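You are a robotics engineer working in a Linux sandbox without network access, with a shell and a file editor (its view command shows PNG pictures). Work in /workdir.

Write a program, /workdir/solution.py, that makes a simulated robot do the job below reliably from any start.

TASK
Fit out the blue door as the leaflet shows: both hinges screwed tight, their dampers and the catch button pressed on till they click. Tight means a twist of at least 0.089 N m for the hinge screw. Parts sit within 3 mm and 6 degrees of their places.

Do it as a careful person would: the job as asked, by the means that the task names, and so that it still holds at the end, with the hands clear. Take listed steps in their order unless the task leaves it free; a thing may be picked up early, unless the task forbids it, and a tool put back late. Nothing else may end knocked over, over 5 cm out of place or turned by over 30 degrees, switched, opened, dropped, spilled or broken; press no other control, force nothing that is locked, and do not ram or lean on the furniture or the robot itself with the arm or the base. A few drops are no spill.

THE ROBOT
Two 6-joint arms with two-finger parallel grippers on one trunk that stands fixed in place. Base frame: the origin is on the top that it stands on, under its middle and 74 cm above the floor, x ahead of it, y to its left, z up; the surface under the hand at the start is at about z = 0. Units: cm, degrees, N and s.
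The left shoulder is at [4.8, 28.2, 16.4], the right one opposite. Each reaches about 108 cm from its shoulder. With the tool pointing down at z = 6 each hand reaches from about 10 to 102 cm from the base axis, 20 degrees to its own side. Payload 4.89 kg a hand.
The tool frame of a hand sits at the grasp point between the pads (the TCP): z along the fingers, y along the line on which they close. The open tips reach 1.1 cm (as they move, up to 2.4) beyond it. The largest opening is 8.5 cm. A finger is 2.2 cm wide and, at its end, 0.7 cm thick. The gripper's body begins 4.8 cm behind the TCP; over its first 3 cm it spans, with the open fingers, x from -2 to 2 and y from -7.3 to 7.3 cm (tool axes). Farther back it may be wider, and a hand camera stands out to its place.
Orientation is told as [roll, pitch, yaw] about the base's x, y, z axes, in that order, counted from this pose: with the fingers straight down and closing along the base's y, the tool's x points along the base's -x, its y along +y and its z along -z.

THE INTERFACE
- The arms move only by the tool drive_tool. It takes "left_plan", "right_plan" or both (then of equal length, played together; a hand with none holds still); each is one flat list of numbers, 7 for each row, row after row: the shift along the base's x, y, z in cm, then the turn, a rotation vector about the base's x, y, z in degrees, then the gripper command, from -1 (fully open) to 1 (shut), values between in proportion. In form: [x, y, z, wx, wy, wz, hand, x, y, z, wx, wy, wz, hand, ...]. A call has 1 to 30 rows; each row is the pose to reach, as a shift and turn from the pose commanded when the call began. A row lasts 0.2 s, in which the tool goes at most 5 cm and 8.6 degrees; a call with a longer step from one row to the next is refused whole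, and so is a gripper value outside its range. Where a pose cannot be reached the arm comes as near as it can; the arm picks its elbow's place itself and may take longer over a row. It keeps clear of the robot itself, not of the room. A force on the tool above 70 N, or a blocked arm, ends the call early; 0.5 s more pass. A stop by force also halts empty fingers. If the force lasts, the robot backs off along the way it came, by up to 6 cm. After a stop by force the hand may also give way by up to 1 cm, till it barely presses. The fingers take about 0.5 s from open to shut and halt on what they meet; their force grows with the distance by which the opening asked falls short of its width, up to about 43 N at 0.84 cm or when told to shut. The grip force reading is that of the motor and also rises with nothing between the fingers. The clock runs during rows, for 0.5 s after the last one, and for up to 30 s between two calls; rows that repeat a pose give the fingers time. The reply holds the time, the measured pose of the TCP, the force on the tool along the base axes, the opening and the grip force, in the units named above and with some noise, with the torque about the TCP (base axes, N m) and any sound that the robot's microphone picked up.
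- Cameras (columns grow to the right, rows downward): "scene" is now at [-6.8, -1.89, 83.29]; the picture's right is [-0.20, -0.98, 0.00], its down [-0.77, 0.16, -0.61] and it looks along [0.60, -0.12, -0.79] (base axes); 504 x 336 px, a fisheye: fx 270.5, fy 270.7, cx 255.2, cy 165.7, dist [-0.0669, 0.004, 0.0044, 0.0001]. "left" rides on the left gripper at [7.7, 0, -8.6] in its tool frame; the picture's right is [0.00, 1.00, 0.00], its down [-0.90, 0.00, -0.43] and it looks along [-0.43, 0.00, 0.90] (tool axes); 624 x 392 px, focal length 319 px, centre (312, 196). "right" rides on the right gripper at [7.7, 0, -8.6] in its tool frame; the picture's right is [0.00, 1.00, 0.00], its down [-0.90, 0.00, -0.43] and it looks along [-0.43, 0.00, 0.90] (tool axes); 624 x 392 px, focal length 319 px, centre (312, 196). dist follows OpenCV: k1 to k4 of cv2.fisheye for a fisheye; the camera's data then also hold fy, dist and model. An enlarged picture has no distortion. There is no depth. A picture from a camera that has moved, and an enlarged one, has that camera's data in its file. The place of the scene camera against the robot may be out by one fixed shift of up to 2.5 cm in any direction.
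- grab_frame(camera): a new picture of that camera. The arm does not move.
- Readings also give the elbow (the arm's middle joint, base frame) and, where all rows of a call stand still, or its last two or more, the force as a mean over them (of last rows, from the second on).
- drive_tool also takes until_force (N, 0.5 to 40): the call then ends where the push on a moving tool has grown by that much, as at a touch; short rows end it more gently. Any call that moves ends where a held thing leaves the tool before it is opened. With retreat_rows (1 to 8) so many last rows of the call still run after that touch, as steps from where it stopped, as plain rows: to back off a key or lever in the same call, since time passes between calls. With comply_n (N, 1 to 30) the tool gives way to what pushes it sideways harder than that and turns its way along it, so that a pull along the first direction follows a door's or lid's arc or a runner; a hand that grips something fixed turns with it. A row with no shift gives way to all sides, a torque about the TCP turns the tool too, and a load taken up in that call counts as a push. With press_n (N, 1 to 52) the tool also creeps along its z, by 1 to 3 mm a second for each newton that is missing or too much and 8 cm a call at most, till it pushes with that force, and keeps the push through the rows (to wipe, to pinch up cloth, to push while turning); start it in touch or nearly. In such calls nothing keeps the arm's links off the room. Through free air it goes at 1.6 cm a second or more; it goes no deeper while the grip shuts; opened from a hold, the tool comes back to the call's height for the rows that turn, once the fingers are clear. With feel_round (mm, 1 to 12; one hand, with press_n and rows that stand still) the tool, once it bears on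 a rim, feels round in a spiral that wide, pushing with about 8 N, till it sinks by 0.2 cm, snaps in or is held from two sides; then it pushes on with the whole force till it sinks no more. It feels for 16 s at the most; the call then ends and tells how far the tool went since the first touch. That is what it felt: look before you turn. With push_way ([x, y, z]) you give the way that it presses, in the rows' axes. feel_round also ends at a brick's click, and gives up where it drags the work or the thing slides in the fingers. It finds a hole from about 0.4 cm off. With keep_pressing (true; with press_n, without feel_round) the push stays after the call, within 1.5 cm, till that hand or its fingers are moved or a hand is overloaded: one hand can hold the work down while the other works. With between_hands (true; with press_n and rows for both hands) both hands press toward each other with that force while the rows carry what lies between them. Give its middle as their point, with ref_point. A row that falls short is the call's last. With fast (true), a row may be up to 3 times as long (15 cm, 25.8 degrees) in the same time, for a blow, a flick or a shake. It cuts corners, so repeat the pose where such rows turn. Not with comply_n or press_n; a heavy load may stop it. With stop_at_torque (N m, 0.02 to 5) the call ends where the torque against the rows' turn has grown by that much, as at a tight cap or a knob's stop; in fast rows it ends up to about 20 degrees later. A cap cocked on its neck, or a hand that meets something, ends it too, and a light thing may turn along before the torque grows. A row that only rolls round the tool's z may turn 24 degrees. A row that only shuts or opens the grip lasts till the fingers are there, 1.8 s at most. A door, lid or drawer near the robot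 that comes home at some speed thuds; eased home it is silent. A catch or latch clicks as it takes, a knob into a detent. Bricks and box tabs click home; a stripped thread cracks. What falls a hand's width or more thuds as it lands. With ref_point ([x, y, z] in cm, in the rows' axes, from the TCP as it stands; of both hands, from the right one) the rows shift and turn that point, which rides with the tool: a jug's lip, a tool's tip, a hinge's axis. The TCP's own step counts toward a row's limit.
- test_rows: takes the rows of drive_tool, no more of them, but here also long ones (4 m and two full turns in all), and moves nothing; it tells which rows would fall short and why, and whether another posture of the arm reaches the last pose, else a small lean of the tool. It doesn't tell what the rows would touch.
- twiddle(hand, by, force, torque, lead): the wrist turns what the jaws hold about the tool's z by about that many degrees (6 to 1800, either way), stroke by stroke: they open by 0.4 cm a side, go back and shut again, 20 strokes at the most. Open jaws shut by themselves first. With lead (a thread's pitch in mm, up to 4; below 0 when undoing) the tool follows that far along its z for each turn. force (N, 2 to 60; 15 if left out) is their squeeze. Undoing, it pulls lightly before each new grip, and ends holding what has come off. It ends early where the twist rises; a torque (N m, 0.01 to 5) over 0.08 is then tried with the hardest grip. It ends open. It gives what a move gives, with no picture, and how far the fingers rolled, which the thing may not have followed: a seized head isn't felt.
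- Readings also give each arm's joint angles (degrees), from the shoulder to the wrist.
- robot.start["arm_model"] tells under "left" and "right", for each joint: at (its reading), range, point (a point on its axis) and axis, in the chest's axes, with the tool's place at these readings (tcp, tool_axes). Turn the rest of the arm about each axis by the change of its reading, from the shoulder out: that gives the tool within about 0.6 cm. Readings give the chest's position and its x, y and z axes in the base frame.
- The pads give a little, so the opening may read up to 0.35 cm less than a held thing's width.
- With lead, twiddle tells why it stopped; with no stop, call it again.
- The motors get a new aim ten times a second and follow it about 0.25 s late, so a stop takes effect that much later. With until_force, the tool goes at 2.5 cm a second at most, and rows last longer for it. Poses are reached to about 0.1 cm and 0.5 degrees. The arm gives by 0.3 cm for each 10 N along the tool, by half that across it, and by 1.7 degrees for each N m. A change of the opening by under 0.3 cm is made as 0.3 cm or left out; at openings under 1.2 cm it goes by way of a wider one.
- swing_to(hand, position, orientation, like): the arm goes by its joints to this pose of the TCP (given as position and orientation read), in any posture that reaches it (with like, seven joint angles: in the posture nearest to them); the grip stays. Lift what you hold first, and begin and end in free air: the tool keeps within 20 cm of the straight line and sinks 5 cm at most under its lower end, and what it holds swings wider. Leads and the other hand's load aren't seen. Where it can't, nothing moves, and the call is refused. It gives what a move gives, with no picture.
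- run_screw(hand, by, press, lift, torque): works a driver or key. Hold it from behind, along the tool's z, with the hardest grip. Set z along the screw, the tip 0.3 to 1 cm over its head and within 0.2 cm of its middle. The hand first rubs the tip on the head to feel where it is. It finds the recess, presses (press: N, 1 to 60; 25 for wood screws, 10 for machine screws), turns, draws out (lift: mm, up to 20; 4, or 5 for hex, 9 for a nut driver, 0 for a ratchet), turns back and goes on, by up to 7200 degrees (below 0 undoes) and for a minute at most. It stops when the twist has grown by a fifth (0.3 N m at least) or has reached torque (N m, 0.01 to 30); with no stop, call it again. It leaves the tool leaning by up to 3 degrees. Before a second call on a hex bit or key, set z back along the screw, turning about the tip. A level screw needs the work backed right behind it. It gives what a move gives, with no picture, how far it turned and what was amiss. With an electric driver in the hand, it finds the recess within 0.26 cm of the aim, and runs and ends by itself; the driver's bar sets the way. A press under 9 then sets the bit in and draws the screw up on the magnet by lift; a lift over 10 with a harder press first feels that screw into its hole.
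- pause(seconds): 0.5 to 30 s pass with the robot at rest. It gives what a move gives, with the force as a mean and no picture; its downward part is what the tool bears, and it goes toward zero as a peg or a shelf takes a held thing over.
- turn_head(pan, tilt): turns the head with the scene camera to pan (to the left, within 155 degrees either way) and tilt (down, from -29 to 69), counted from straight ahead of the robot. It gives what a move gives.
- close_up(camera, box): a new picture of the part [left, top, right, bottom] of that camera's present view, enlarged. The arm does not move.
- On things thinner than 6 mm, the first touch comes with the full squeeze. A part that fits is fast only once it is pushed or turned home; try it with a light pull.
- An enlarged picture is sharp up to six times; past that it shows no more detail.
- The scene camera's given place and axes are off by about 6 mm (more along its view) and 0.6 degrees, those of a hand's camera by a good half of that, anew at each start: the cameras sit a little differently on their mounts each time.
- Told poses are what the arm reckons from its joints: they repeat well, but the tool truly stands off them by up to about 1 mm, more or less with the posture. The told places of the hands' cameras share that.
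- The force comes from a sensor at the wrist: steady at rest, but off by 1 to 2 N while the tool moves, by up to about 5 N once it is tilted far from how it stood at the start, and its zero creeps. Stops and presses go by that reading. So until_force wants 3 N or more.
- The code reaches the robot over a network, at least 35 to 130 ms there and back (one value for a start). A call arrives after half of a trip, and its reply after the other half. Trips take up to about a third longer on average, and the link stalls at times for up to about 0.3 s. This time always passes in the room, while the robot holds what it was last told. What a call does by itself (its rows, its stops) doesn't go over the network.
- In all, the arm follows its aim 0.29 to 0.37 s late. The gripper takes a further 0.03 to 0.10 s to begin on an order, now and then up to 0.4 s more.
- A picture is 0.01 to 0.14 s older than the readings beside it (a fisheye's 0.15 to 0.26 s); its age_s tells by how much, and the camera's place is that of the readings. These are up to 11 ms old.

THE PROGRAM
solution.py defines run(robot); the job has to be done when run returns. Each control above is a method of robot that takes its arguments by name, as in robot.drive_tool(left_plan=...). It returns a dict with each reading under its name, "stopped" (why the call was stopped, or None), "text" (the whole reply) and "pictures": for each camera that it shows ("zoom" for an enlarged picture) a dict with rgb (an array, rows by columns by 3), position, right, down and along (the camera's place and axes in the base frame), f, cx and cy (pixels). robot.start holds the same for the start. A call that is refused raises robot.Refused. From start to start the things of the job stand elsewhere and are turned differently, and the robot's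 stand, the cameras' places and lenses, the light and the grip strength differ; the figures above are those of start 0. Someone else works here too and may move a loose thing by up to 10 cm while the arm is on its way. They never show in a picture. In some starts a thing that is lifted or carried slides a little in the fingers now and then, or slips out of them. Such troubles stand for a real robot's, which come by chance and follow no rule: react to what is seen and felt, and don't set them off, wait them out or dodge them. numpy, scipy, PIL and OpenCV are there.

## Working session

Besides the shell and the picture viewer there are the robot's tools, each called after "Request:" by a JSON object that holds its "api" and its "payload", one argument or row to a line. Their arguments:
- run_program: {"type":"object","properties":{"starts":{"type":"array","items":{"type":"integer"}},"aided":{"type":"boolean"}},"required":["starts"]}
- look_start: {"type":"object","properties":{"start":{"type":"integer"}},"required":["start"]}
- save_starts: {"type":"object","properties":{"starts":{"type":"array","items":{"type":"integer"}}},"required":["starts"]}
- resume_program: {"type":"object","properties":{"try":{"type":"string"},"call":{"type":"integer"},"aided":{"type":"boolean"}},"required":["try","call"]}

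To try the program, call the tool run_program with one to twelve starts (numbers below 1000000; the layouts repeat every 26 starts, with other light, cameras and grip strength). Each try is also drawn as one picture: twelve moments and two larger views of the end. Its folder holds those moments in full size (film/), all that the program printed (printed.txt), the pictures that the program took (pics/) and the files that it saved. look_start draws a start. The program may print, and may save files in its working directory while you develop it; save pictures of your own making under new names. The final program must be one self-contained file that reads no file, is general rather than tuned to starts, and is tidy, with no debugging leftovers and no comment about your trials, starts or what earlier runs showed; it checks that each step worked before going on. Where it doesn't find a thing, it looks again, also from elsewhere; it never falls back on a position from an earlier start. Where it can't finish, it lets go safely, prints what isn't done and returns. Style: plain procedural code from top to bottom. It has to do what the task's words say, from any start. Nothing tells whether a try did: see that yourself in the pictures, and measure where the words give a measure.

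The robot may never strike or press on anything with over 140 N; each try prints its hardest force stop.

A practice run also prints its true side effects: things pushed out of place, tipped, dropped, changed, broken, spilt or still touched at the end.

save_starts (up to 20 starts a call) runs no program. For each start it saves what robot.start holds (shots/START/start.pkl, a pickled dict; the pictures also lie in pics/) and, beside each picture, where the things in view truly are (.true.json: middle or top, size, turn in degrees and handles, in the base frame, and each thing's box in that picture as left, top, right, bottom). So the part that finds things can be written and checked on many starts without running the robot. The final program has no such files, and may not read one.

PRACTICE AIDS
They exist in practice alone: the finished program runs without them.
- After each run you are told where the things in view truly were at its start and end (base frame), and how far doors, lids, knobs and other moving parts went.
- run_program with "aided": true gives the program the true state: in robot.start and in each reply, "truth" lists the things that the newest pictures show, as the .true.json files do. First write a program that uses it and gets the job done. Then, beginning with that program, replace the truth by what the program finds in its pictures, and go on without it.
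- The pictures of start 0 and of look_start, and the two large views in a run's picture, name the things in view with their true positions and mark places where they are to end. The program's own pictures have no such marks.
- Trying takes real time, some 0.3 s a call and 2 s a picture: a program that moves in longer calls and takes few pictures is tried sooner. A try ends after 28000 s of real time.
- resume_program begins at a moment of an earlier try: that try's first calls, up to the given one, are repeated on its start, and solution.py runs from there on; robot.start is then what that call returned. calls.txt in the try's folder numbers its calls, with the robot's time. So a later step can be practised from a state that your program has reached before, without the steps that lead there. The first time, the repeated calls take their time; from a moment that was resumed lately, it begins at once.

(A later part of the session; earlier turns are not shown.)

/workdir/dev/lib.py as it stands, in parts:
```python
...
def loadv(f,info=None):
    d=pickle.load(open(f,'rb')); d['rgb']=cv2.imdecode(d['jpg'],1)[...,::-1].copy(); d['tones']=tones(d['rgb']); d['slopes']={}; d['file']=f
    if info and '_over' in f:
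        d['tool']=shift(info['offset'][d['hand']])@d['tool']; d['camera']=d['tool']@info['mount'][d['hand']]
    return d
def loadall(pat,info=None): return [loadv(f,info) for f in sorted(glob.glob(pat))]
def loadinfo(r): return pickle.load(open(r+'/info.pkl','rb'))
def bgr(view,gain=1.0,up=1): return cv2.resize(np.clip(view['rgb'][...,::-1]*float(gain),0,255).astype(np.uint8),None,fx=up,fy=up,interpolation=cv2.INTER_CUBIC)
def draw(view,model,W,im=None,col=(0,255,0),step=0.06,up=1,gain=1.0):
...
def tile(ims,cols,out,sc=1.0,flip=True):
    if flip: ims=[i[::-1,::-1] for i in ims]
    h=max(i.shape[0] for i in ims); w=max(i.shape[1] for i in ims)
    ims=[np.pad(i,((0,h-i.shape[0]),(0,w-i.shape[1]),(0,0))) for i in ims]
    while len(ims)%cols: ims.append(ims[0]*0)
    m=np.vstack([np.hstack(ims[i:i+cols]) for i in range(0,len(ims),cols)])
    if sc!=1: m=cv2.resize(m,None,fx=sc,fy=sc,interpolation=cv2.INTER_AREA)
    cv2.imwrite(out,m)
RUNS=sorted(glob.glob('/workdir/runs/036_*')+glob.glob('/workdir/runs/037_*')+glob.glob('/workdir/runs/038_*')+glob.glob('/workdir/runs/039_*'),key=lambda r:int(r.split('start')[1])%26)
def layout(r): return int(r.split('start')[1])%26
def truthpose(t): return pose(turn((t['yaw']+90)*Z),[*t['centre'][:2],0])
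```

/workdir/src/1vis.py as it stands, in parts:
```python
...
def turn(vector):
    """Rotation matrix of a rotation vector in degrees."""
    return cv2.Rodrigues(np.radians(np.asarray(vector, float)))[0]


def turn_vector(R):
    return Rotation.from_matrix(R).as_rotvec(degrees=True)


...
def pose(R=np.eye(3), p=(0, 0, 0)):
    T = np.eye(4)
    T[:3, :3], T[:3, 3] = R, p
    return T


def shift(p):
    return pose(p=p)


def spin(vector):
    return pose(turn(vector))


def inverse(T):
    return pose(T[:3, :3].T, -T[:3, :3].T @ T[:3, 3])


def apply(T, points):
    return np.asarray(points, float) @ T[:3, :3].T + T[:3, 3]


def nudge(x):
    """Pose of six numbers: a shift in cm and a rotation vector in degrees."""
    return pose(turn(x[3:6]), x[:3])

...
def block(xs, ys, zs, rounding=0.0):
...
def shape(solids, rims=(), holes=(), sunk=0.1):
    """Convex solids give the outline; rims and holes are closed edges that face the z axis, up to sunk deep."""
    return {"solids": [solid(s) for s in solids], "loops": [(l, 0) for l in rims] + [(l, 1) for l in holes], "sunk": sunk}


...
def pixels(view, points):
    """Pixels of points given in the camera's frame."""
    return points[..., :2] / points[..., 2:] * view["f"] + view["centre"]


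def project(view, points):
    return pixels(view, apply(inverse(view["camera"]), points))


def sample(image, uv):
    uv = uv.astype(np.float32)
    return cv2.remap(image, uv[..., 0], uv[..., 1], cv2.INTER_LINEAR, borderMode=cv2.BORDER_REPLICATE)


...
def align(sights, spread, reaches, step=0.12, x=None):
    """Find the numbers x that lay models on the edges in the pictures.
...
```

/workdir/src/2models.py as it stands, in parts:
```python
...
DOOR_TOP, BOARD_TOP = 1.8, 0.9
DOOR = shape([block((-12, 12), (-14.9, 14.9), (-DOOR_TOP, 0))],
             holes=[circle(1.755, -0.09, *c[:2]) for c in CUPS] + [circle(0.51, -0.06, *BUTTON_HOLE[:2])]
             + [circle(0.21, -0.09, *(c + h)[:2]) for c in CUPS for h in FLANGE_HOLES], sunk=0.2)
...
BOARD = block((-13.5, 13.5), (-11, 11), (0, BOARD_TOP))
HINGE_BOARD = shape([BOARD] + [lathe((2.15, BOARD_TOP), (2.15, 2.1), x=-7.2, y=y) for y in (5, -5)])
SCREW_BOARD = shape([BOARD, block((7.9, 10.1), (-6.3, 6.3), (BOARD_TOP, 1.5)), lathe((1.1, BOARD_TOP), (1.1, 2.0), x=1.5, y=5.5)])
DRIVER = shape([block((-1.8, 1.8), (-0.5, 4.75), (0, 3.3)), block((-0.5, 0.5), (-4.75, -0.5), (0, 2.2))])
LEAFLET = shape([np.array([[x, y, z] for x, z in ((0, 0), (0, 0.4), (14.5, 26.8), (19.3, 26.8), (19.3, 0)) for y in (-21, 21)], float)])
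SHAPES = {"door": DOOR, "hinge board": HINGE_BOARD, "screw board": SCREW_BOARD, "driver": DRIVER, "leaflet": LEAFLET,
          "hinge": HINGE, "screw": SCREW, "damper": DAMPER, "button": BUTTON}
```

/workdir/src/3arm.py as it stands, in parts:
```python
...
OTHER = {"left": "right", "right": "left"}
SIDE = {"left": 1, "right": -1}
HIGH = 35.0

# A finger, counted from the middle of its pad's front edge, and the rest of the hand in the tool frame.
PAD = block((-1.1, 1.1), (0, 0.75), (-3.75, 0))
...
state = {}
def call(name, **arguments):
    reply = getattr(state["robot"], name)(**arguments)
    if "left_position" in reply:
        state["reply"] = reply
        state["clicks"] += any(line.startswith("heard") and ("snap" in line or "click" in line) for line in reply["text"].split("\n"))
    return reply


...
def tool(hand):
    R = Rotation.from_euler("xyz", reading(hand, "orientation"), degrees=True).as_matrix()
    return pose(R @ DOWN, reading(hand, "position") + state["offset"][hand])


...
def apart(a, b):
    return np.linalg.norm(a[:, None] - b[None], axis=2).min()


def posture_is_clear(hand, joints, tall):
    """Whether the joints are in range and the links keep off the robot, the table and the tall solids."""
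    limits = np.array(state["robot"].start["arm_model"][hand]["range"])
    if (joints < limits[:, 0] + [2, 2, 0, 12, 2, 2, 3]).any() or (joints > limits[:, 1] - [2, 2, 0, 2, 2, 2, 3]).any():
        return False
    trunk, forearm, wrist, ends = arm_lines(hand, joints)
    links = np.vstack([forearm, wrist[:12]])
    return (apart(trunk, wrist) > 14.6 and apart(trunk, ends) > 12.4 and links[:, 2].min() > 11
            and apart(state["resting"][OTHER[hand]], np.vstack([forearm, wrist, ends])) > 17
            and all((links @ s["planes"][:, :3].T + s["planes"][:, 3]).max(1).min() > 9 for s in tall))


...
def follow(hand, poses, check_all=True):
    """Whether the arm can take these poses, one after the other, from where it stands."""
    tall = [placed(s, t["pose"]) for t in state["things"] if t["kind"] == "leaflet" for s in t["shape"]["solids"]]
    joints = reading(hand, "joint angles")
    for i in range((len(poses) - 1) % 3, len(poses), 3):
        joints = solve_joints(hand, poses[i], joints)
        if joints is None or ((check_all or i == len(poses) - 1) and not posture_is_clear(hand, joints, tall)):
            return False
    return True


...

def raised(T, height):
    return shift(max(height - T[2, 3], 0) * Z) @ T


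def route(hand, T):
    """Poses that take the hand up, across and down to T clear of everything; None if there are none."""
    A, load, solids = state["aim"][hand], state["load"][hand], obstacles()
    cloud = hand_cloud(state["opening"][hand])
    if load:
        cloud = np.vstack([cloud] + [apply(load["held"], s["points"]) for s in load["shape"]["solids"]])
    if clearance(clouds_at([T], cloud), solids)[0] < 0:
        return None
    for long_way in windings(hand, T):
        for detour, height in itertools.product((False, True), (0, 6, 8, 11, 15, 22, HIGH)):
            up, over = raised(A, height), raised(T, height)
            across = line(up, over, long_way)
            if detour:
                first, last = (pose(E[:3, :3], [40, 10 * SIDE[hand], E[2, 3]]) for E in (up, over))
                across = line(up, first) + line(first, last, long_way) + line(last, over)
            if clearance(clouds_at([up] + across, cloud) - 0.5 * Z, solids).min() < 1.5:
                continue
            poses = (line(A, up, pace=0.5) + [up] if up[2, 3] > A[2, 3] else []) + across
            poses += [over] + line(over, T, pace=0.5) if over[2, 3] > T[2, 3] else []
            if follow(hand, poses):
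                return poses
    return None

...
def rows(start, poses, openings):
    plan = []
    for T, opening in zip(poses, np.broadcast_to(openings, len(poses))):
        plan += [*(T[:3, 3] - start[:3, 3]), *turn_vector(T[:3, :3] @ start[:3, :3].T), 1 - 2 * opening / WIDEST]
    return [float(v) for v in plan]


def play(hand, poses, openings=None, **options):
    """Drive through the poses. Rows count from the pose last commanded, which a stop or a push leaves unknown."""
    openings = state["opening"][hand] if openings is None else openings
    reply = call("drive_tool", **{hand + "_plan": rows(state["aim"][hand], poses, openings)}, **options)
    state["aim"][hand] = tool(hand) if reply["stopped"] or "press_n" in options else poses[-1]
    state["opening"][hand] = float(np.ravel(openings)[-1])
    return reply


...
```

View /tmp/o.png

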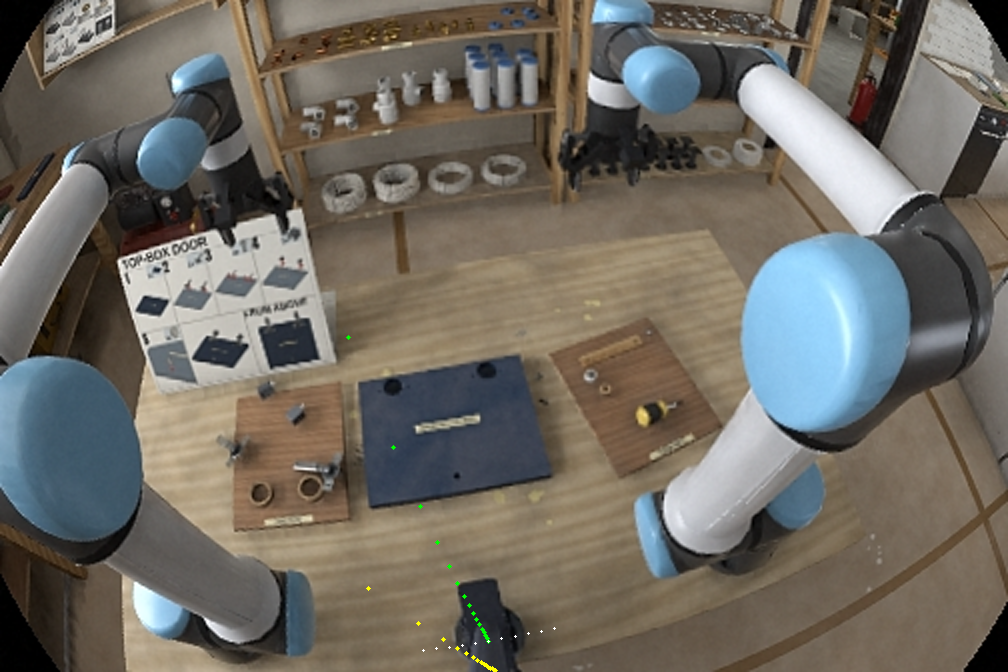

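```bash
cd /workdir; rm -rf runs/038_start76; python3 - <<'E'
s=open('src/3arm.py').read()
s=s.replace('''            and apart(state["resting"][OTHER[hand]], np.vstack([forearm, wrist, ends])) > 17
''','''            and apart(state["resting"][OTHER[hand]], np.vstack([forearm, wrist, ends])) > 17
            and np.linalg.norm(np.vstack([trunk, links, ends])[:, :2] - POLE, axis=1).min() > 16
''')
s=s.replace('HIGH = 35.0\n','HIGH = 35.0\nPOLE = [-2.0, 0.0]\n')
s=s.replace('''    for i in range((len(poses) - 1) % 3, len(poses), 3):''','''    for i in range((len(poses) - 1) % 2, len(poses), 2):''')
s=s.replace('''            if follow(hand, poses):
                return poses''','''            if follow(hand, poses) and allowed(hand, poses):
                return poses''')
s=s.replace('''def raised(T, height):''','''def allowed(hand, poses):
    """Whether the robot, too, finds every pose in reach."""
    some = [poses[i] for i in np.unique(np.linspace(0, len(poses) - 1, 30).astype(int))]
    return "every row is in reach" in call("test_rows", **{hand + "_plan": rows(state["aim"][hand], some, state["opening"][hand])})["text"]


def raised(T, height):''')
s=s.replace('''    state["aim"][hand] = tool(hand) if''','''    reply["stopped"] = reply["stopped"] or ("out of reach" if "out of reach" in reply["text"] else None)
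    state["aim"][hand] = tool(hand) if''')
open('src/3arm.py','w').write(s)
E
cd dev; cat > t.py <<'E'
from lib import *
def mosaic(views,z,key):
    x,y=np.mgrid[72:8:-0.25,64:-64:-0.25]
    P=np.dstack([x,y,0*x+z]); tot=0; W=0
    for v in views:
        uv=project(v,P); size=np.array(v['tones'].shape[1::-1])
        w=np.clip(np.minimum(uv,size-1-uv).min(2),0,None)**3
        tot=tot+w[...,None]*sample(v[key].astype(np.float32),uv); W=W+w
    return tot/(W[...,None]+1e-6)
ims=[]
for r in RUNS[int(sys.argv[1]):int(sys.argv[2])]:
    vs=loadall(r+'/v*_over.pkl')
    rgb=mosaic(vs,.9,'rgb'); t=mosaic(vs,.9,'tones')
    g=lambda a,lo,hi: np.repeat(np.clip((a-lo)/(hi-lo)*255,0,255)[...,None],3,2)
    ims+=[rgb[...,::-1].astype(np.uint8),g(t[...,1],-.5,1).astype(np.uint8),g(t[...,2],-.15,.15).astype(np.uint8)]
tile(ims,3,'/tmp/o.png',flip=False)
E
OMP_NUM_THREADS=1 python3 t.py 0 5
```

```text
(no output)
```

View /tmp/o.png

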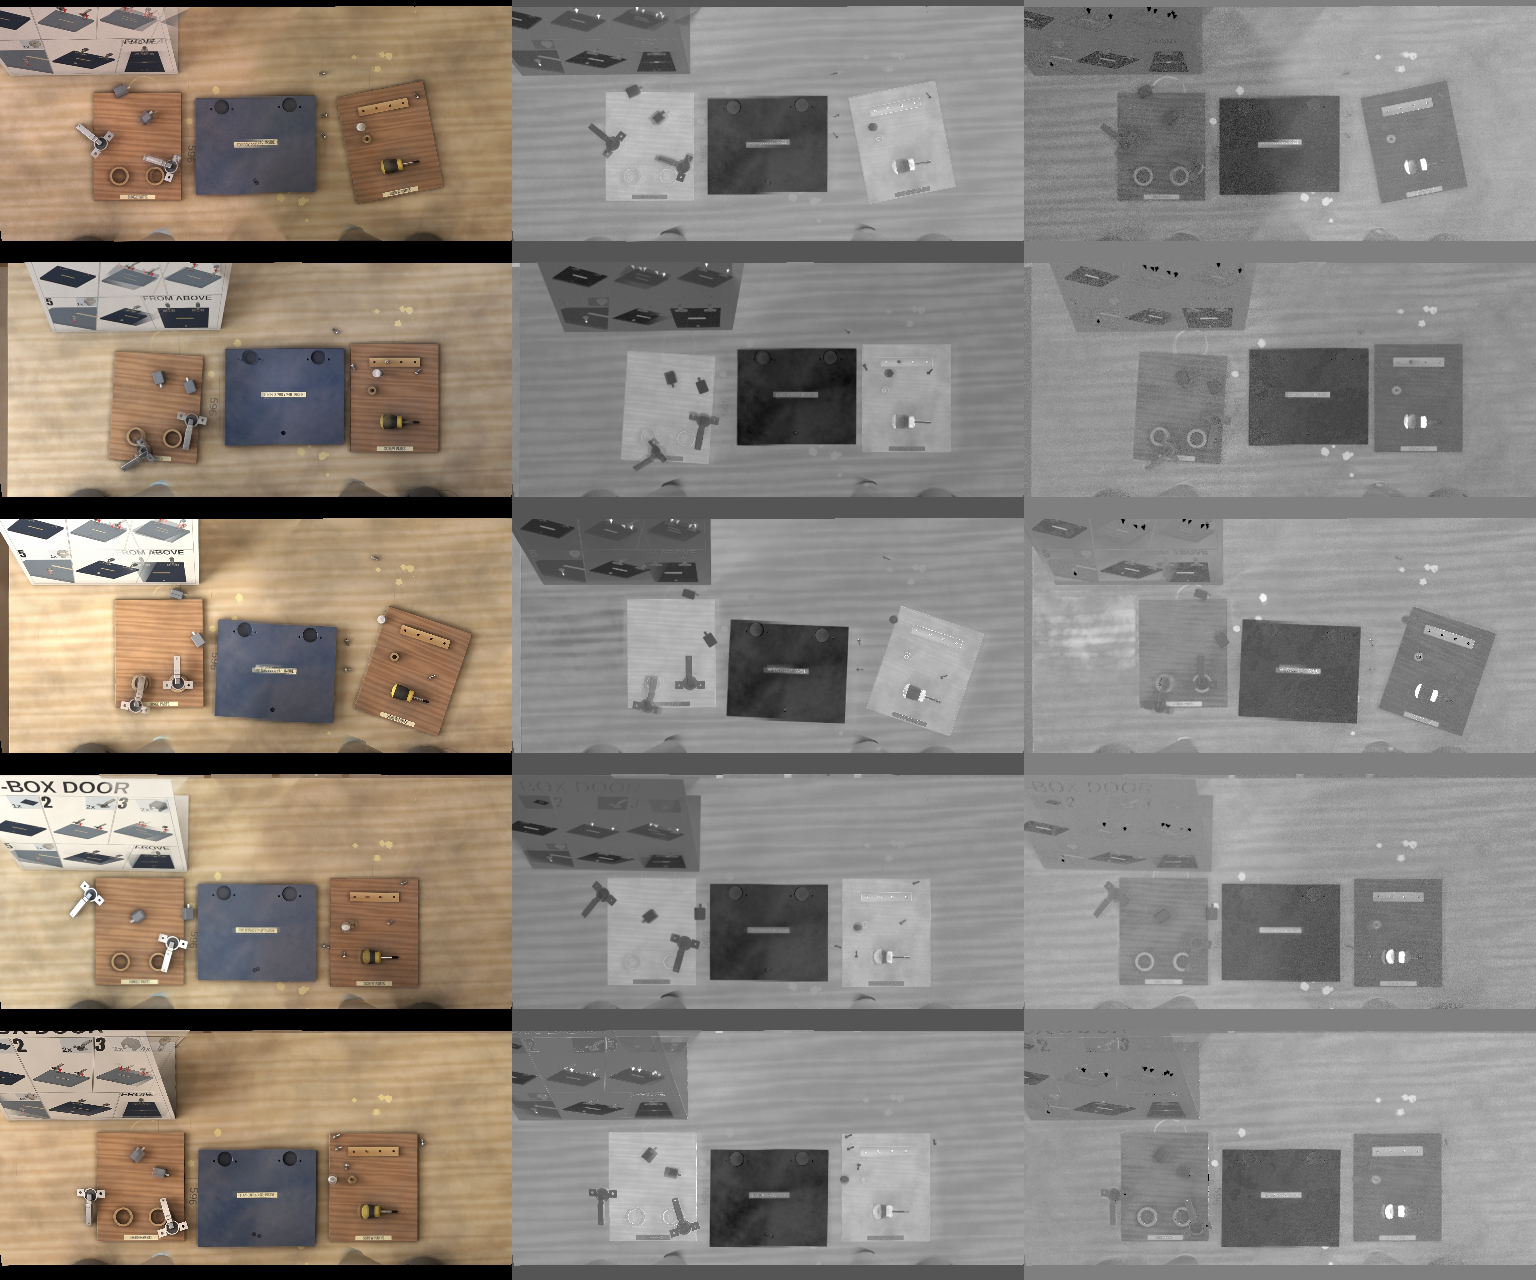

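```bash
cd /workdir/dev; cat > t.py <<'E'
from lib import *
kind=sys.argv[1]; ims=[]
g=lambda a,lo,hi: np.repeat(np.clip((a-lo)/(hi-lo)*255,0,255)[...,None],3,2).astype(np.uint8)
rng=np.random.default_rng(int(sys.argv[2]))
fs=sorted(f for r in RUNS for f in glob.glob(r+'/v*_%s*.pkl'%kind))
for f in rng.choice(fs,20,replace=False):
    v=loadv(f); w=cv2.GaussianBlur(v['tones'][...,1],(0,0),2); m=np.median(w)
    im=np.hstack([g(w,m-.7,m+.2)[:,116:508],bgr(v,1.2)[:,116:508]])
    ims.append(im)
tile(ims,4,'/tmp/o.png',.5)
E
OMP_NUM_THREADS=1 python3 t.py screw 0
```

```text
(no output)
```

View /tmp/o.png

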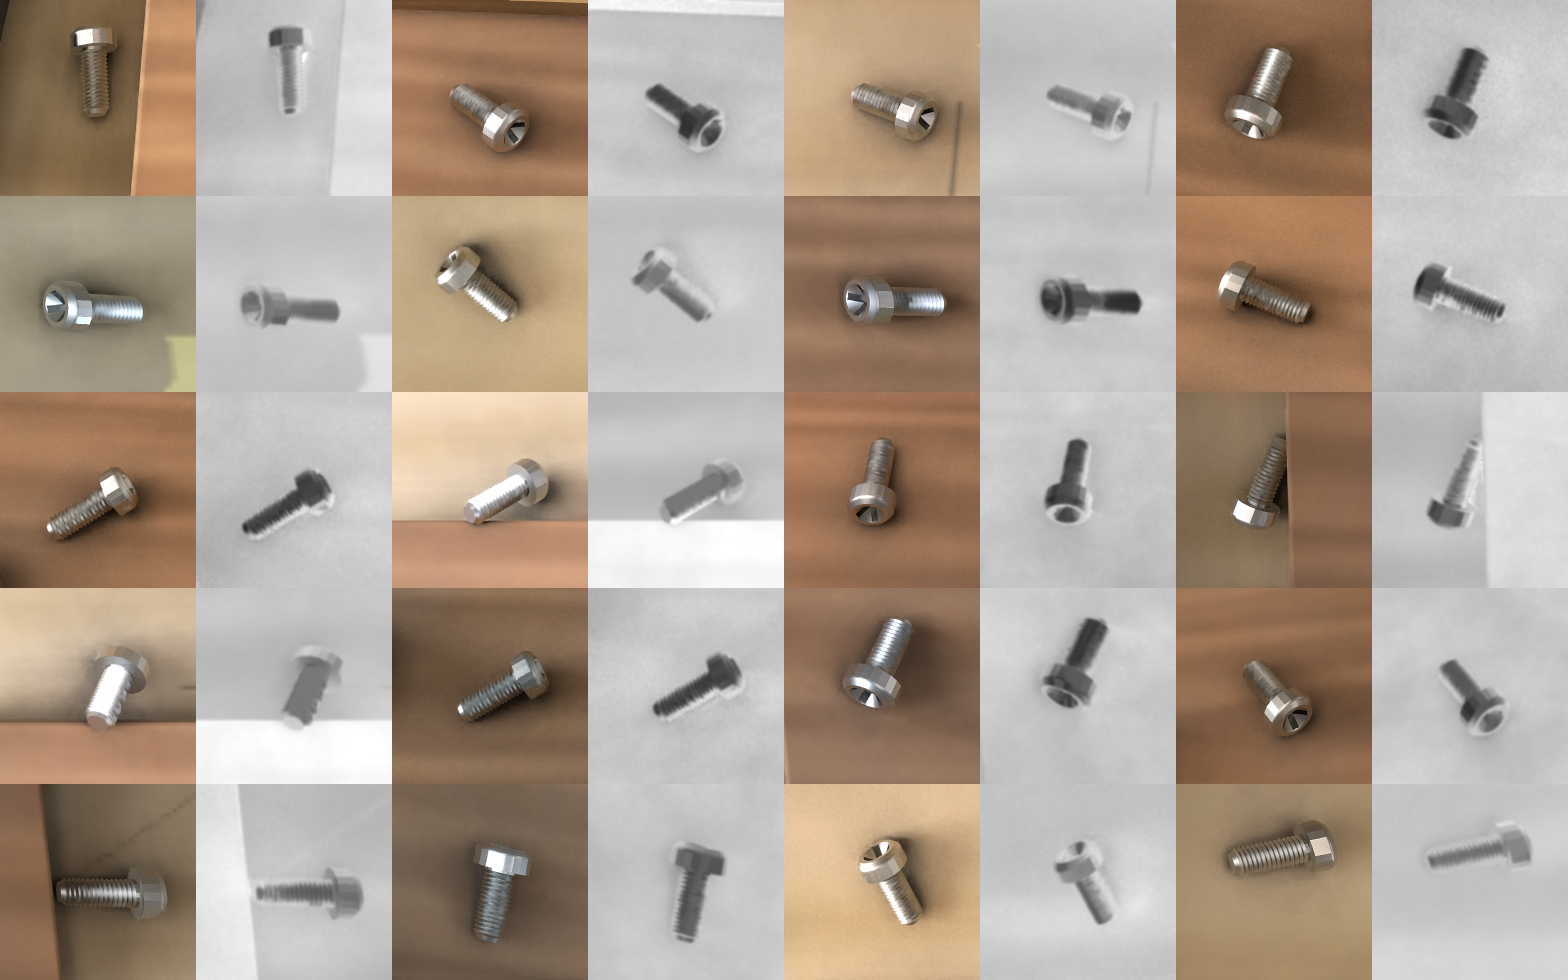

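```bash
cd /workdir/dev; cat > t.py <<'E'
from lib import *
for r in RUNS:
    info=loadinfo(r); vs=loadall(r+'/v*_over.pkl',info); out=[]
    def at(W,pts,h):
        P=apply(W,pts); vals=[]
        for v in vs:
            if v['hand']!=h: continue
            uv=project(v,P); ok=((uv>5)&(uv<[618,386])).all(1)
            if ok.any(): vals.append(sample(cv2.GaussianBlur(v['tones'],(0,0),2),uv[ok][None])[0])
        return np.median(np.vstack(vals),0) if vals else np.full(3,np.nan)
    G=lambda a,b,z:[[x,y,z] for x in np.linspace(*a,9) for y in np.linspace(*b,9)]
    tr={t['name']:t for t in info['truth']}
    for h in ('left','right'):
        T=np.vstack([v['tones'][::4,::4].reshape(-1,3) for v in vs if v['hand']==h]); m=np.median(T,0)
        b=at(truthpose(tr['hinge parts board' if h=='left' else 'screw parts board']),G((-10,10),(-9,9),.9),h)
        d=at(info['door'],G((-10,6),(-12,12),0),h)
        s='%s med %5.2f %5.2f %5.2f board %5.2f %5.2f door %5.2f'%(h[0],*m,*(b-m)[1:],(d-m)[1])
        if h=='left': s+=' leaf %5.2f'%(at(truthpose(tr['hinge leaflet'])@shift([-9.65,0,0]),G((.3,.4),(-18,18),.6),h)-m)[1]
        out.append(s)
    print('%2d'%layout(r),' | '.join(out))
E
OMP_NUM_THREADS=1 python3 t.py
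```

```text
 0 l med  4.96  0.38 -0.01 board  0.20 -0.02 door -0.48 leaf -0.21 | r med  4.82  0.42  0.04 board  0.15 -0.04 door -0.50
 1 l med  4.99  0.27  0.01 board  0.19 -0.02 door -0.59 leaf -0.20 | r med  4.86  0.27  0.01 board  0.17 -0.04 door -0.51
 2 l med  5.20  0.35  0.03 board  0.19 -0.01 door -0.54 leaf -0.22 | r med  4.99  0.36  0.03 board  0.18 -0.04 door -0.54
 3 l med  5.14  0.29  0.02 board  0.20 -0.01 door -0.47 leaf -0.17 | r med  4.93  0.38  0.03 board  0.16 -0.04 door -0.49
 4 l med  4.96  0.39  0.01 board  0.20 -0.01 door -0.56 leaf -0.19 | r med  5.01  0.40  0.04 board  0.16 -0.04 door -0.52
 5 l med  4.87  0.36  0.01 board  0.19 -0.01 door -0.48 leaf -0.21 | r med  4.97  0.40  0.03 board  0.16 -0.04 door -0.48
 6 l med  5.01  0.32 -0.01 board  0.19 -0.01 door -0.51 leaf -0.20 | r med  5.00  0.35  0.03 board  0.17 -0.03 door -0.50
 7 l med  4.88  0.18  0.02 board  0.20 -0.01 door -0.57 leaf -0.20 | r med  4.77  0.27  0.04 board  0.15 -0.04 door -0.53
 8 l med  4.87  0.31  0.01 board  0.19 -0.02 door -0.58 leaf -0.21 | r med  4.72  0.26  0.04 board  0.15 -0.03 door -0.54
 9 l med  4.89  0.28  0.00 board  0.21 -0.01 door -0.57 leaf  0.03 | r med  4.96  0.29  0.03 board  0.16 -0.04 door -0.53
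10 l med  5.11  0.25  0.01 board  0.18 -0.01 door -0.55 leaf -0.20 | r med  4.92  0.24  0.02 board  0.16 -0.03 door -0.51
11 l med  4.98  0.23  0.01 board  0.18 -0.02 door -0.53 leaf -0.18 | r med  4.88  0.26  0.03 board  0.15 -0.04 door -0.56
12 l med  4.78  0.26  0.02 board  0.19 -0.02 door -0.53 leaf -0.20 | r med  4.84  0.22  0.04 board  0.15 -0.04 door -0.51
13 l med  4.88  0.30  0.00 board  0.19 -0.02 door -0.53 leaf -0.21 | r med  4.95  0.29  0.02 board  0.16 -0.04 door -0.50
14 l med  5.03  0.20  0.01 board  0.19 -0.01 door -0.52 leaf -0.19 | r med  4.85  0.24  0.02 board  0.15 -0.04 door -0.53
15 l med  4.81  0.39  0.02 board  0.20 -0.02 door -0.56 leaf -0.21 | r med  4.88  0.38  0.04 board  0.17 -0.04 door -0.49
16 l med  5.07  0.15  0.01 board  0.20 -0.00 door -0.58 leaf -0.20 | r med  5.02  0.26  0.02 board  0.17 -0.04 door -0.52
17 l med  4.88  0.43  0.02 board  0.19 -0.02 door -0.56 leaf -0.18 | r med  4.89  0.36  0.06 board  0.16 -0.04 door -0.48
18 l med  4.86  0.38  0.01 board  0.21 -0.01 door -0.58 leaf -0.20 | r med  4.89  0.41  0.03 board  0.16 -0.04 door -0.52
19 l med  4.94  0.26 -0.00 board  0.20 -0.01 door -0.49 leaf -0.20 | r med  5.01  0.38  0.01 board  0.16 -0.04 door -0.51
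20 l med  4.87  0.32  0.02 board  0.19 -0.02 door -0.58 leaf -0.20 | r med  4.68  0.35  0.02 board  0.15 -0.03 door -0.51
21 l med  4.99  0.28  0.02 board  0.19 -0.01 door -0.48 leaf -0.20 | r med  4.96  0.33  0.04 board  0.15 -0.04 door -0.49
22 l med  4.83  0.25  0.03 board  0.19 -0.02 door -0.50 leaf -0.18 | r med  4.67  0.26  0.04 board  0.14 -0.03 door -0.51
23 l med  5.11  0.31  0.05 board  0.18 -0.02 door -0.56 leaf -0.18 | r med  4.95  0.42  0.05 board  0.16 -0.04 door -0.53
24 l med  4.71  0.33  0.04 board  0.20 -0.02 door -0.55 leaf -0.20 | r med  4.82  0.41  0.04 board  0.16 -0.04 door -0.49
25 l med  5.07  0.40  0.04 board  0.21 -0.01 door -0.45 leaf -0.19 | r med  5.07  0.47  0.04 board  0.17 -0.03 door -0.50
```

```bash
cd /workdir; cat > src/5find.py <<'E'

# ---------------------------------------------------------------- finding things from above

CELL = 0.2
GROUND = np.dstack([*np.mgrid[10:74:CELL, -62:62:CELL], np.zeros((320, 620))])


def ramp(values, low, high):
    return np.clip((values - low) / (high - low), 0, 1).astype(np.float32)


def warmths(views):
    """How much warmer than the bare table each pixel is. The table fills most of what each camera sees."""
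    table = {hand: np.median([v["tones"][::8, ::8, 1] for v in views if v["hand"] == hand]) for hand in {v["hand"] for v in views}}
    return [cv2.GaussianBlur(v["tones"][..., 1], (0, 0), 1.3) - table[v["hand"]] for v in views]


def mosaic(views, images, height):
    """The images that go with the views, laid on a level plane; NaN where none shows it."""
    total, weight = 0.0, 0.0
    for view, image in zip(views, images):
        uv = project(view, GROUND + height * Z)
        values = sample(image, uv)
        w = np.clip(np.minimum(uv, np.array(image.shape[::-1]) - 1 - uv).min(2), 0, 60) * ~np.isnan(values)
        total, weight = total + w * np.nan_to_num(values), weight + w
    return np.where(weight > 0, total / (weight + 1e-6), np.nan)


def stencil(size, outlines, margin=0):
    """A mask of convex outlines, given in pixels."""
    mask = np.zeros(size, np.uint8)
    for uv in outlines:
        cv2.fillConvexPoly(mask, cv2.convexHull(np.clip(uv * 8, -1e6, 1e6).round().astype(np.int32)), 1, shift=3)
    return cv2.dilate(mask, np.ones((2 * margin + 1,) * 2, np.uint8)) > 0


def footprint(model, T, margin=0):
    return stencil(GROUND.shape[:2], [(apply(T, s["points"]) - GROUND[0, 0])[:, 1::-1] / CELL for s in model["solids"]], margin)


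def silhouette(view, model, T, margin=0):
    seen = [apply(inverse(view["camera"]) @ T, s["points"]) for s in model["solids"]]
    return stencil(view["tones"].shape[:2], [pixels(view, np.maximum(p, [-np.inf, -np.inf, 1])) for p in seen], margin)


def best_cover(likeness, model, yaws, beside=None):
    """The pose on the table at which a model covers most of what is like it, and the shape beside it least; with a score up to 1."""
    score = np.nan_to_num(2 * likeness - 1).astype(np.float32)
    half = int(max(np.linalg.norm(s["points"][:, :2], axis=1).max() for s in (beside or model)["solids"]) / CELL) + 1
    found = []
    for yaw in yaws:
        masks = [stencil((2 * half + 1,) * 2, [apply(spin(yaw * Z), s["points"])[:, 1::-1] / CELL + half for s in m["solids"]])
                 for m in (model, beside or model)]
        kernel = masks[0].astype(np.float32) - (masks[1] & ~masks[0])
        response = cv2.filter2D(score, -1, kernel / np.abs(kernel).sum(), borderType=cv2.BORDER_CONSTANT)
        cell = np.unravel_index(response.argmax(), response.shape)
        found.append((pose(turn(yaw * Z), GROUND[cell]), response[cell]))
    return max(found, key=lambda f: f[1])


def fit_flat(model, T, views, doubt, reaches, step=0.3):
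    """Lay a model that rests on the table on the edges in the pictures."""
    def place(x):
        return T @ nudge([x[0], x[1], 0, 0, 0, x[2]])

    x, share = align([(model, v, lambda x, view: inverse(view["camera"]) @ place(x)) for v in views], [doubt, doubt, 4 * doubt], reaches, step)
    return place(x), share


def find_fixed(views):
    """Find the door, the leaflet, the boards and the driver. Returns their poses by name, for those that were seen."""
    warmth, reaches, found = mosaic(views, warmths(views), BOARD_TOP), [1.5, 1.0, 0.7, 0.5, 0.35], {}

    def better_way_round(kind, T):
        marks = {**SHAPES[kind], "solids": SHAPES[kind]["solids"][1:]}
        return max(((T @ spin(yaw * Z), fit_flat(marks, T @ spin(yaw * Z), views, 0.3, [0.7, 0.5])[1]) for yaw in (0, 180)), key=lambda f: f[1])

    T, score = best_cover(ramp(warmth, -0.3, -0.42), DOOR, range(-90, 90, 3))
    print("door", score)  # DEV
    if score > 0.5:
        found["door"] = better_way_round("door", fit_flat(DOOR, shift(DOOR_TOP * Z) @ T, views, 1, reaches)[0])[0]
        warmth[footprint(DOOR, T, 5)] = 0
    T, score = best_cover(ramp(warmth, -0.06, -0.14), LEAFLET_FOOT, range(-45, 46, 3), BEFORE_LEAFLET)
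    print("leaflet", score)  # DEV
    if score > 0.3:
        found["leaflet"] = fit_flat(LEAFLET_FOOT, T, views, 0.5, reaches)[0]
        warmth[footprint(LEAFLET, T, 15)] = 0
    T, score = best_cover(2 * ramp(warmth, 0.4, 0.6) + ramp(warmth, 0, -0.1), DRIVER, range(0, 360, 6))
    print("driver", score)  # DEV
    if score > 0.5:
        found["driver"] = shift(BOARD_TOP * Z) @ T
    for _ in range(2):
        T, score = best_cover(ramp(warmth, 0.03, 0.13), BARE_BOARD, range(-90, 90, 3))
        print("board", score)  # DEV
        if score > 0.2:
            warmth[footprint(BARE_BOARD, T)] = 0
            T = fit_flat(BARE_BOARD, T, views, 1, reaches)[0]
            ways = {kind: better_way_round(kind, T) for kind in ("hinge board", "screw board") if kind not in found}
            print(ways.keys(), [w[1] for w in ways.values()])  # DEV
            kind = max(ways, key=lambda k: ways[k][1])
            found[kind] = ways[kind][0]
    return found
E
python3 - <<'E'
s=open('/workdir/src/2models.py').read()
s=s.replace('''HINGE_BOARD =''','''BARE_BOARD = shape([BOARD])
HINGE_BOARD =''')
s=s.replace('''SHAPES =''','''LEAFLET_FOOT = shape([np.array([[x, y, z] for x, z in ((0, 0), (0, 0.3), (2.0, 3.7), (2.0, 0)) for y in (-21, 21)], float)])
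BEFORE_LEAFLET = shape([block((-2, 2), (-27, 27), (0, 1))])
SHAPES =''')
open('/workdir/src/2models.py','w').write(s)
E
cd dev; cat > t_fixed.py <<'E'
from lib import *
import io,contextlib
for r in RUNS:
    info=loadinfo(r); vs=loadall(r+'/v*_over.pkl',info if len(sys.argv)>1 else None); t0=time.time()
    b=io.StringIO()
    with contextlib.redirect_stdout(b): f=find_fixed(vs)
    s=''
    for k,T in f.items():
        ts=[t for t in info['truth'] if (k.split()[0] in t['name'].split() or k=='driver' and 'driver' in t['name']) and (('board' in k)==('board' in t['name'])) and (k!='door' or 'door' in t['name'])]
        W=truthpose(ts[0])@(shift([-9.65,0,0]) if k=='leaflet' else np.eye(4))
        d=inverse(W)@T; s+=' %s %5.2f %5.2f %5.1f|'%(k[:2],d[0,3],d[1,3],turn_vector(d[:3,:3])[2])
    import re
    print('%2d'%layout(r),s,' '.join('%.2f'%float(x) for x in re.findall(r'-?\d\.\d+',b.getvalue())),'%.1fs'%(time.time()-t0))
E
OMP_NUM_THREADS=1 python3 t_fixed.py
```

```text
 0  do -0.13  0.19   0.7| le -0.36  0.52   0.1| dr -5.97 63.61 -173.0| sc  0.13  0.13   0.2| hi -0.54  0.23  -0.1| 0.87 0.84 0.72 0.74 0.12 0.64 0.70 0.52 3.1s
 1  do  0.49 -0.16  -0.1| le  0.35 -0.18  -0.1| dr -16.40 61.40 -162.0| sc  0.50 -0.15   0.1| hi  0.27 -0.37  -0.4| 0.90 0.92 0.88 0.82 0.16 0.74 0.70 0.47 3.1s
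 2  do  0.05 -0.43  -0.3| le  0.81 -0.61   0.5| dr -32.78 56.19 -143.0| sc  0.10 -0.39   0.5| hi  0.63 -0.73  -0.5| 0.88 0.93 0.78 0.86 0.12 0.67 0.72 0.43 3.1s
 3  do -0.17  0.03   0.1| le  0.21 -0.32   0.0| dr -11.60 56.20 -156.0| sc -0.17  0.06   0.1| hi  0.13 -0.29  -0.1| 0.86 0.86 0.81 0.80 0.14 0.62 0.72 0.45 3.1s
 4  do  0.09 -0.19   1.1| le -0.04  0.03   1.2| dr -12.20 56.20 -162.0| sc  0.24  0.26  -0.1| hi -0.23 -0.17   0.1| 0.90 0.85 0.71 0.81 0.15 0.63 0.74 0.47 3.1s
 5  do  0.13 -0.47  -0.1| le  0.48 -3.10   1.1| dr -16.60 51.20 -162.0| sc -0.12 -0.20  -0.2| hi  0.18 -0.45  -0.1| 0.87 0.78 0.78 0.77 0.14 0.51 0.70 0.49 3.3s
 6  do  0.21 -0.05   0.2| le -0.11  0.34   1.5| dr -20.33 61.22 -159.0| sc  0.26 -0.13   0.2| hi -0.35  0.40  -0.1| 0.90 0.92 0.91 0.84 0.11 0.57 0.79 0.55 3.2s
 7  do -0.03  0.07  -0.2| le  0.58  0.31  -0.2| dr -11.20 56.80 -162.0| sc -0.08  0.07  -0.0| hi  0.41  0.23   0.1| 0.92 0.83 1.00 0.75 0.17 0.70 0.62 0.34 3.3s
 8  do -0.29 -0.02   0.1| le -0.22 -0.01   0.2| dr -16.60 56.40 -162.0| hi -0.35  0.02  -0.1| sc -0.28 -0.05  -0.0| 0.93 0.82 0.90 0.77 0.49 0.18 0.71 0.73 3.0s
 9  do -0.24 -0.21   0.1| le -0.11  0.07   0.5| dr -13.99 56.85 -160.0| sc -0.29 -0.28  -0.5| hi -0.22 -0.21   0.1| 0.94 0.85 0.89 0.79 0.10 0.58 0.65 0.43 3.2s
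10  do -0.28  0.29   0.1| le -0.32  0.03  -0.0| dr 35.20 95.20 -78.0| sc -0.34  0.25  -0.0| hi -0.35 -0.19   0.0| 0.90 0.91 0.98 0.83 0.14 0.67 0.71 0.51 3.2s
11  do -0.08 -0.31  -0.4| le  0.50  0.01   1.1| dr -16.20 56.80 -162.0| sc -0.28 -0.30  -0.1| hi  0.22  0.15   0.3| 0.91 0.76 0.99 0.76 0.16 0.69 0.69 0.45 3.1s
12  do  0.09 -0.05  -0.8| le  0.50  0.15   0.0| dr -18.57 57.37 -154.0| sc -0.21 -0.22   0.3| hi  0.34 -0.08  -0.3| 0.91 0.81 0.94 0.70 0.11 0.60 0.69 0.43 3.2s
13  do -0.08  0.06  -0.2| le  0.06  0.11  -0.4| dr -11.80 46.40 -162.0| sc -0.02 -0.20  -0.0| hi -0.13  0.12  -0.5| 0.92 0.65 0.91 0.80 0.14 0.59 0.70 0.44 3.1s
14  do -0.16  0.31   0.4| le -0.14  0.21  -0.2| dr -16.60 51.60 -162.0| hi -0.21  0.31  -0.3| sc  0.32  0.12  -0.2| 0.90 0.80 0.90 0.74 0.38 0.17 0.74 0.37 3.0s
15  do -0.29  0.31   0.0| le -0.07 -0.12   0.4| dr -13.21 57.68 -161.0| sc -0.13  0.37   0.4| hi -0.35  0.31  -0.6| 0.91 0.83 0.82 0.78 0.14 0.52 0.62 0.43 3.1s
16  do -0.10 -0.05   0.3| le -0.02 -0.44   0.9| dr 39.20 96.00 -90.0| sc -0.18 -0.04  -0.1| hi -0.23 -0.14  -0.4| 0.90 0.89 1.00 0.83 0.15 0.65 0.73 0.50 2.7s
17  do  0.12  0.54  -0.4| le  0.28  0.47   0.4| dr -15.80 53.10 -162.0| sc -0.05  0.22  -0.5| hi  0.21  0.57  -0.1| 0.92 0.68 0.99 0.79 0.17 0.61 0.75 0.51 2.9s
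18  do -0.11  0.31  -0.1| le -0.26 -0.49   0.1| dr 40.60 92.40  90.0| sc -0.13  0.47  -0.0| hi -0.32 -0.58  -0.3| 0.89 0.91 1.00 0.82 0.19 0.63 0.72 0.56 3.1s
19  do -0.12 -0.17   1.2| le -0.34 -0.08  -0.1| dr -12.00 56.40 -162.0| sc  0.13 -0.21   0.1| hi -0.40 -0.06  -0.1| 0.88 0.84 0.86 0.79 0.17 0.67 0.78 0.42 3.1s
20  do  0.65  0.10   0.1| le -0.10  0.13  -0.1| dr -16.60 61.80 -162.0| sc  0.54  0.01  -0.1| hi -0.10  0.08   0.1| 0.90 0.88 0.95 0.73 0.11 0.65 0.72 0.48 3.1s
21  do -0.19 -0.10   0.0| le -0.25 -0.17   0.1| dr -14.29 57.93 -165.0| sc -0.11  0.04  -0.3| hi -0.16 -0.25   0.2| 0.89 0.83 0.65 0.78 0.12 0.54 0.74 0.48 3.1s
22  do -0.07  0.05  -0.1| le  0.39 -0.49   0.4| dr -16.20 61.80 -162.0| hi  0.41 -0.39   0.0| sc -0.11  0.08   0.1| 0.87 0.94 0.92 0.75 0.45 0.17 0.71 0.57 3.1s
23  do -0.01 -0.25  -0.5| le  0.34 -0.30   0.5| dr -13.33 68.01 -164.0| sc  0.01 -0.40   0.2| hi  0.25 -0.33   0.2| 0.92 0.95 0.96 0.81 0.15 0.55 0.68 0.48 3.3s
24  do -0.16  0.03   0.0| le  0.09 -0.50   0.0| dr -21.91 49.60 -155.0| sc -0.30  0.47  -0.1| hi -0.13  0.01  -0.4| 0.89 0.76 0.90 0.77 0.17 0.53 0.69 0.46 3.2s
25  do  0.12 -0.21  -0.3| le  0.61 -0.17   0.9| dr -11.00 56.40 -162.0| sc  0.06 -0.32  -0.1| hi  0.43 -0.20  -0.2| 0.87 0.86 0.73 0.85 0.15 0.69 0.78 0.45 3.1s
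```

```bash
cd /workdir; python3 - <<'E'
s=open('/workdir/src/5find.py').read()
s=s.replace('''    T, score = best_cover(2 * ramp(warmth, 0.4, 0.6) + ramp(warmth, 0, -0.1), DRIVER, range(0, 360, 6))
''','''    yellow = np.nan_to_num(ramp(warmth, 0.45, 0.65))
    T, score = best_cover(yellow + ramp(warmth, 0.05, -0.05) * ndimage.maximum_filter(cv2.blur(yellow, (5, 5)), 55), DRIVER, range(0, 360, 5))
''')
open('/workdir/src/5find.py','w').write(s)
E
cd dev; cat > t.py <<'E'
from lib import *
ims=[]
for i in (5,13,0):
    r=RUNS[i]; info=loadinfo(r); vs=loadall(r+'/v*_over.pkl',info)
    f=find_fixed(vs)
    for v in (vs[2],vs[3],vs[6]):
        im=bgr(v)
        for k,T in f.items(): draw(v,SHAPES[k],T,im,step=.2)
        ims.append(im)
tile(ims,3,'/tmp/o.png',.85)
E
OMP_NUM_THREADS=1 python3 t.py | grep driver
```

```text
driver 3.315866e-16
driver 3.3277712e-16
driver 4.736952e-16
```

View /tmp/o.png

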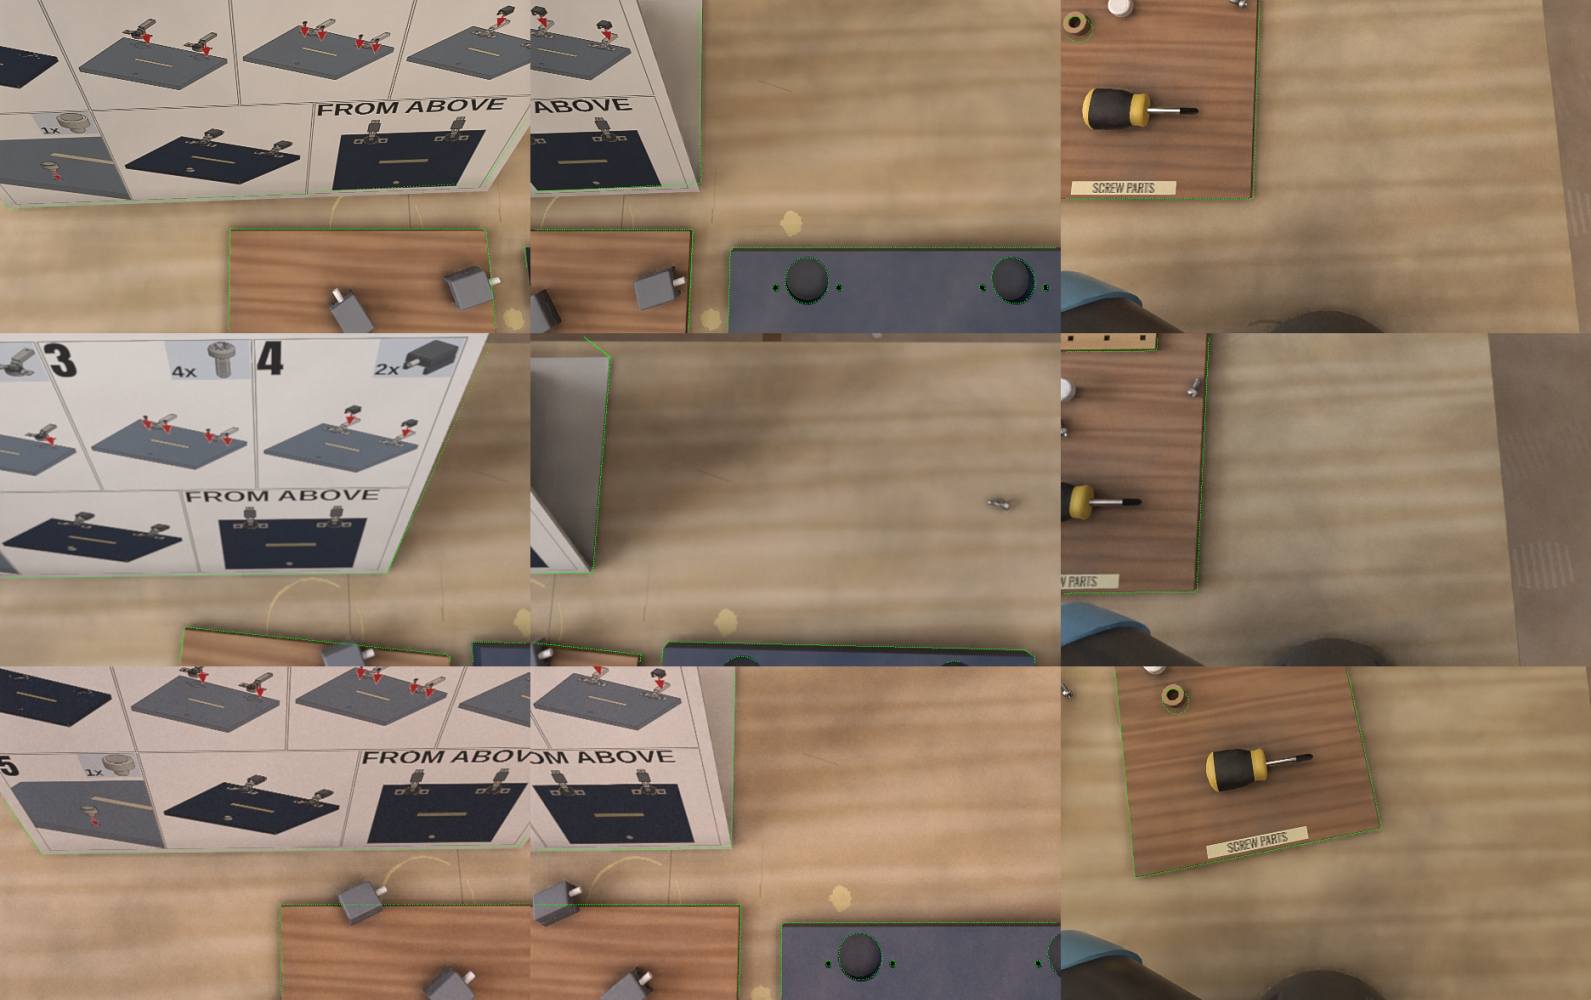

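```bash
cd /workdir/dev; cat > t.py <<'E'
from lib import *
import io,contextlib
ims=[]; acc={}
for r in RUNS:
    info=loadinfo(r); vs=loadall(r+'/v*_over.pkl',info)
    tr={t['name']:t for t in info['truth']}
    for k in ('hinge','screw'):
        T,_=fit_flat(BARE_BOARD,truthpose(tr[k+' parts board']),vs,.3,[.7,.5,.3,.2])
        x,y=np.mgrid[14:-14:-.04,12:-12:-.04]
        for z in (.9,1.5,2.1,2.55):
            P=apply(T,np.dstack([x,y,0*x+z]))
            for v in vs:
                uv=project(v,P); ok=((uv>3)&(uv<[620,388])).all(2)
                a=acc.setdefault((k,z),[0,0]); a[0]=a[0]+ok[...,None]*sample(v['rgb'],uv).astype(np.float32); a[1]=a[1]+ok
        if k=='screw' and layout(r)<6:
            w=mosaic(vs,warmths(vs),.9); m=footprint(DRIVER,T@shift([-6,-1.5,0])); print(np.nanpercentile(w[m],[5,25,50,75,90,95,99]))
for key in (('hinge',2.1),('screw',1.5),('screw',2.55)):
    a=acc[key]; im=np.clip(a[0]/(a[1][...,None]+1e-6)*1.3,0,255).astype(np.uint8)[...,::-1].copy()
    for i in range(0,700,25): im[i,::5]=(255,255,255) if (i-350)%125==0 else (0,160,0)
    for j in range(0,600,25): im[::5,j]=(255,255,255) if (j-300)%125==0 else (0,160,0)
    ims.append(im)
tile(ims,3,'/tmp/o.png',1,False)
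E
OMP_NUM_THREADS=1 python3 t.py
```

```text
[-0.214 -0.011  0.089  0.173  0.252  0.289  0.361]
[-0.21   0.001  0.113  0.18   0.296  0.363  0.398]
[-0.21  -0.079  0.072  0.211  0.462  0.514  0.585]
[-0.242 -0.024  0.082  0.154  0.194  0.25   0.307]
[-0.227 -0.026  0.093  0.145  0.196  0.261  0.342]
[-0.219 -0.018  0.071  0.151  0.213  0.252  0.319]
```

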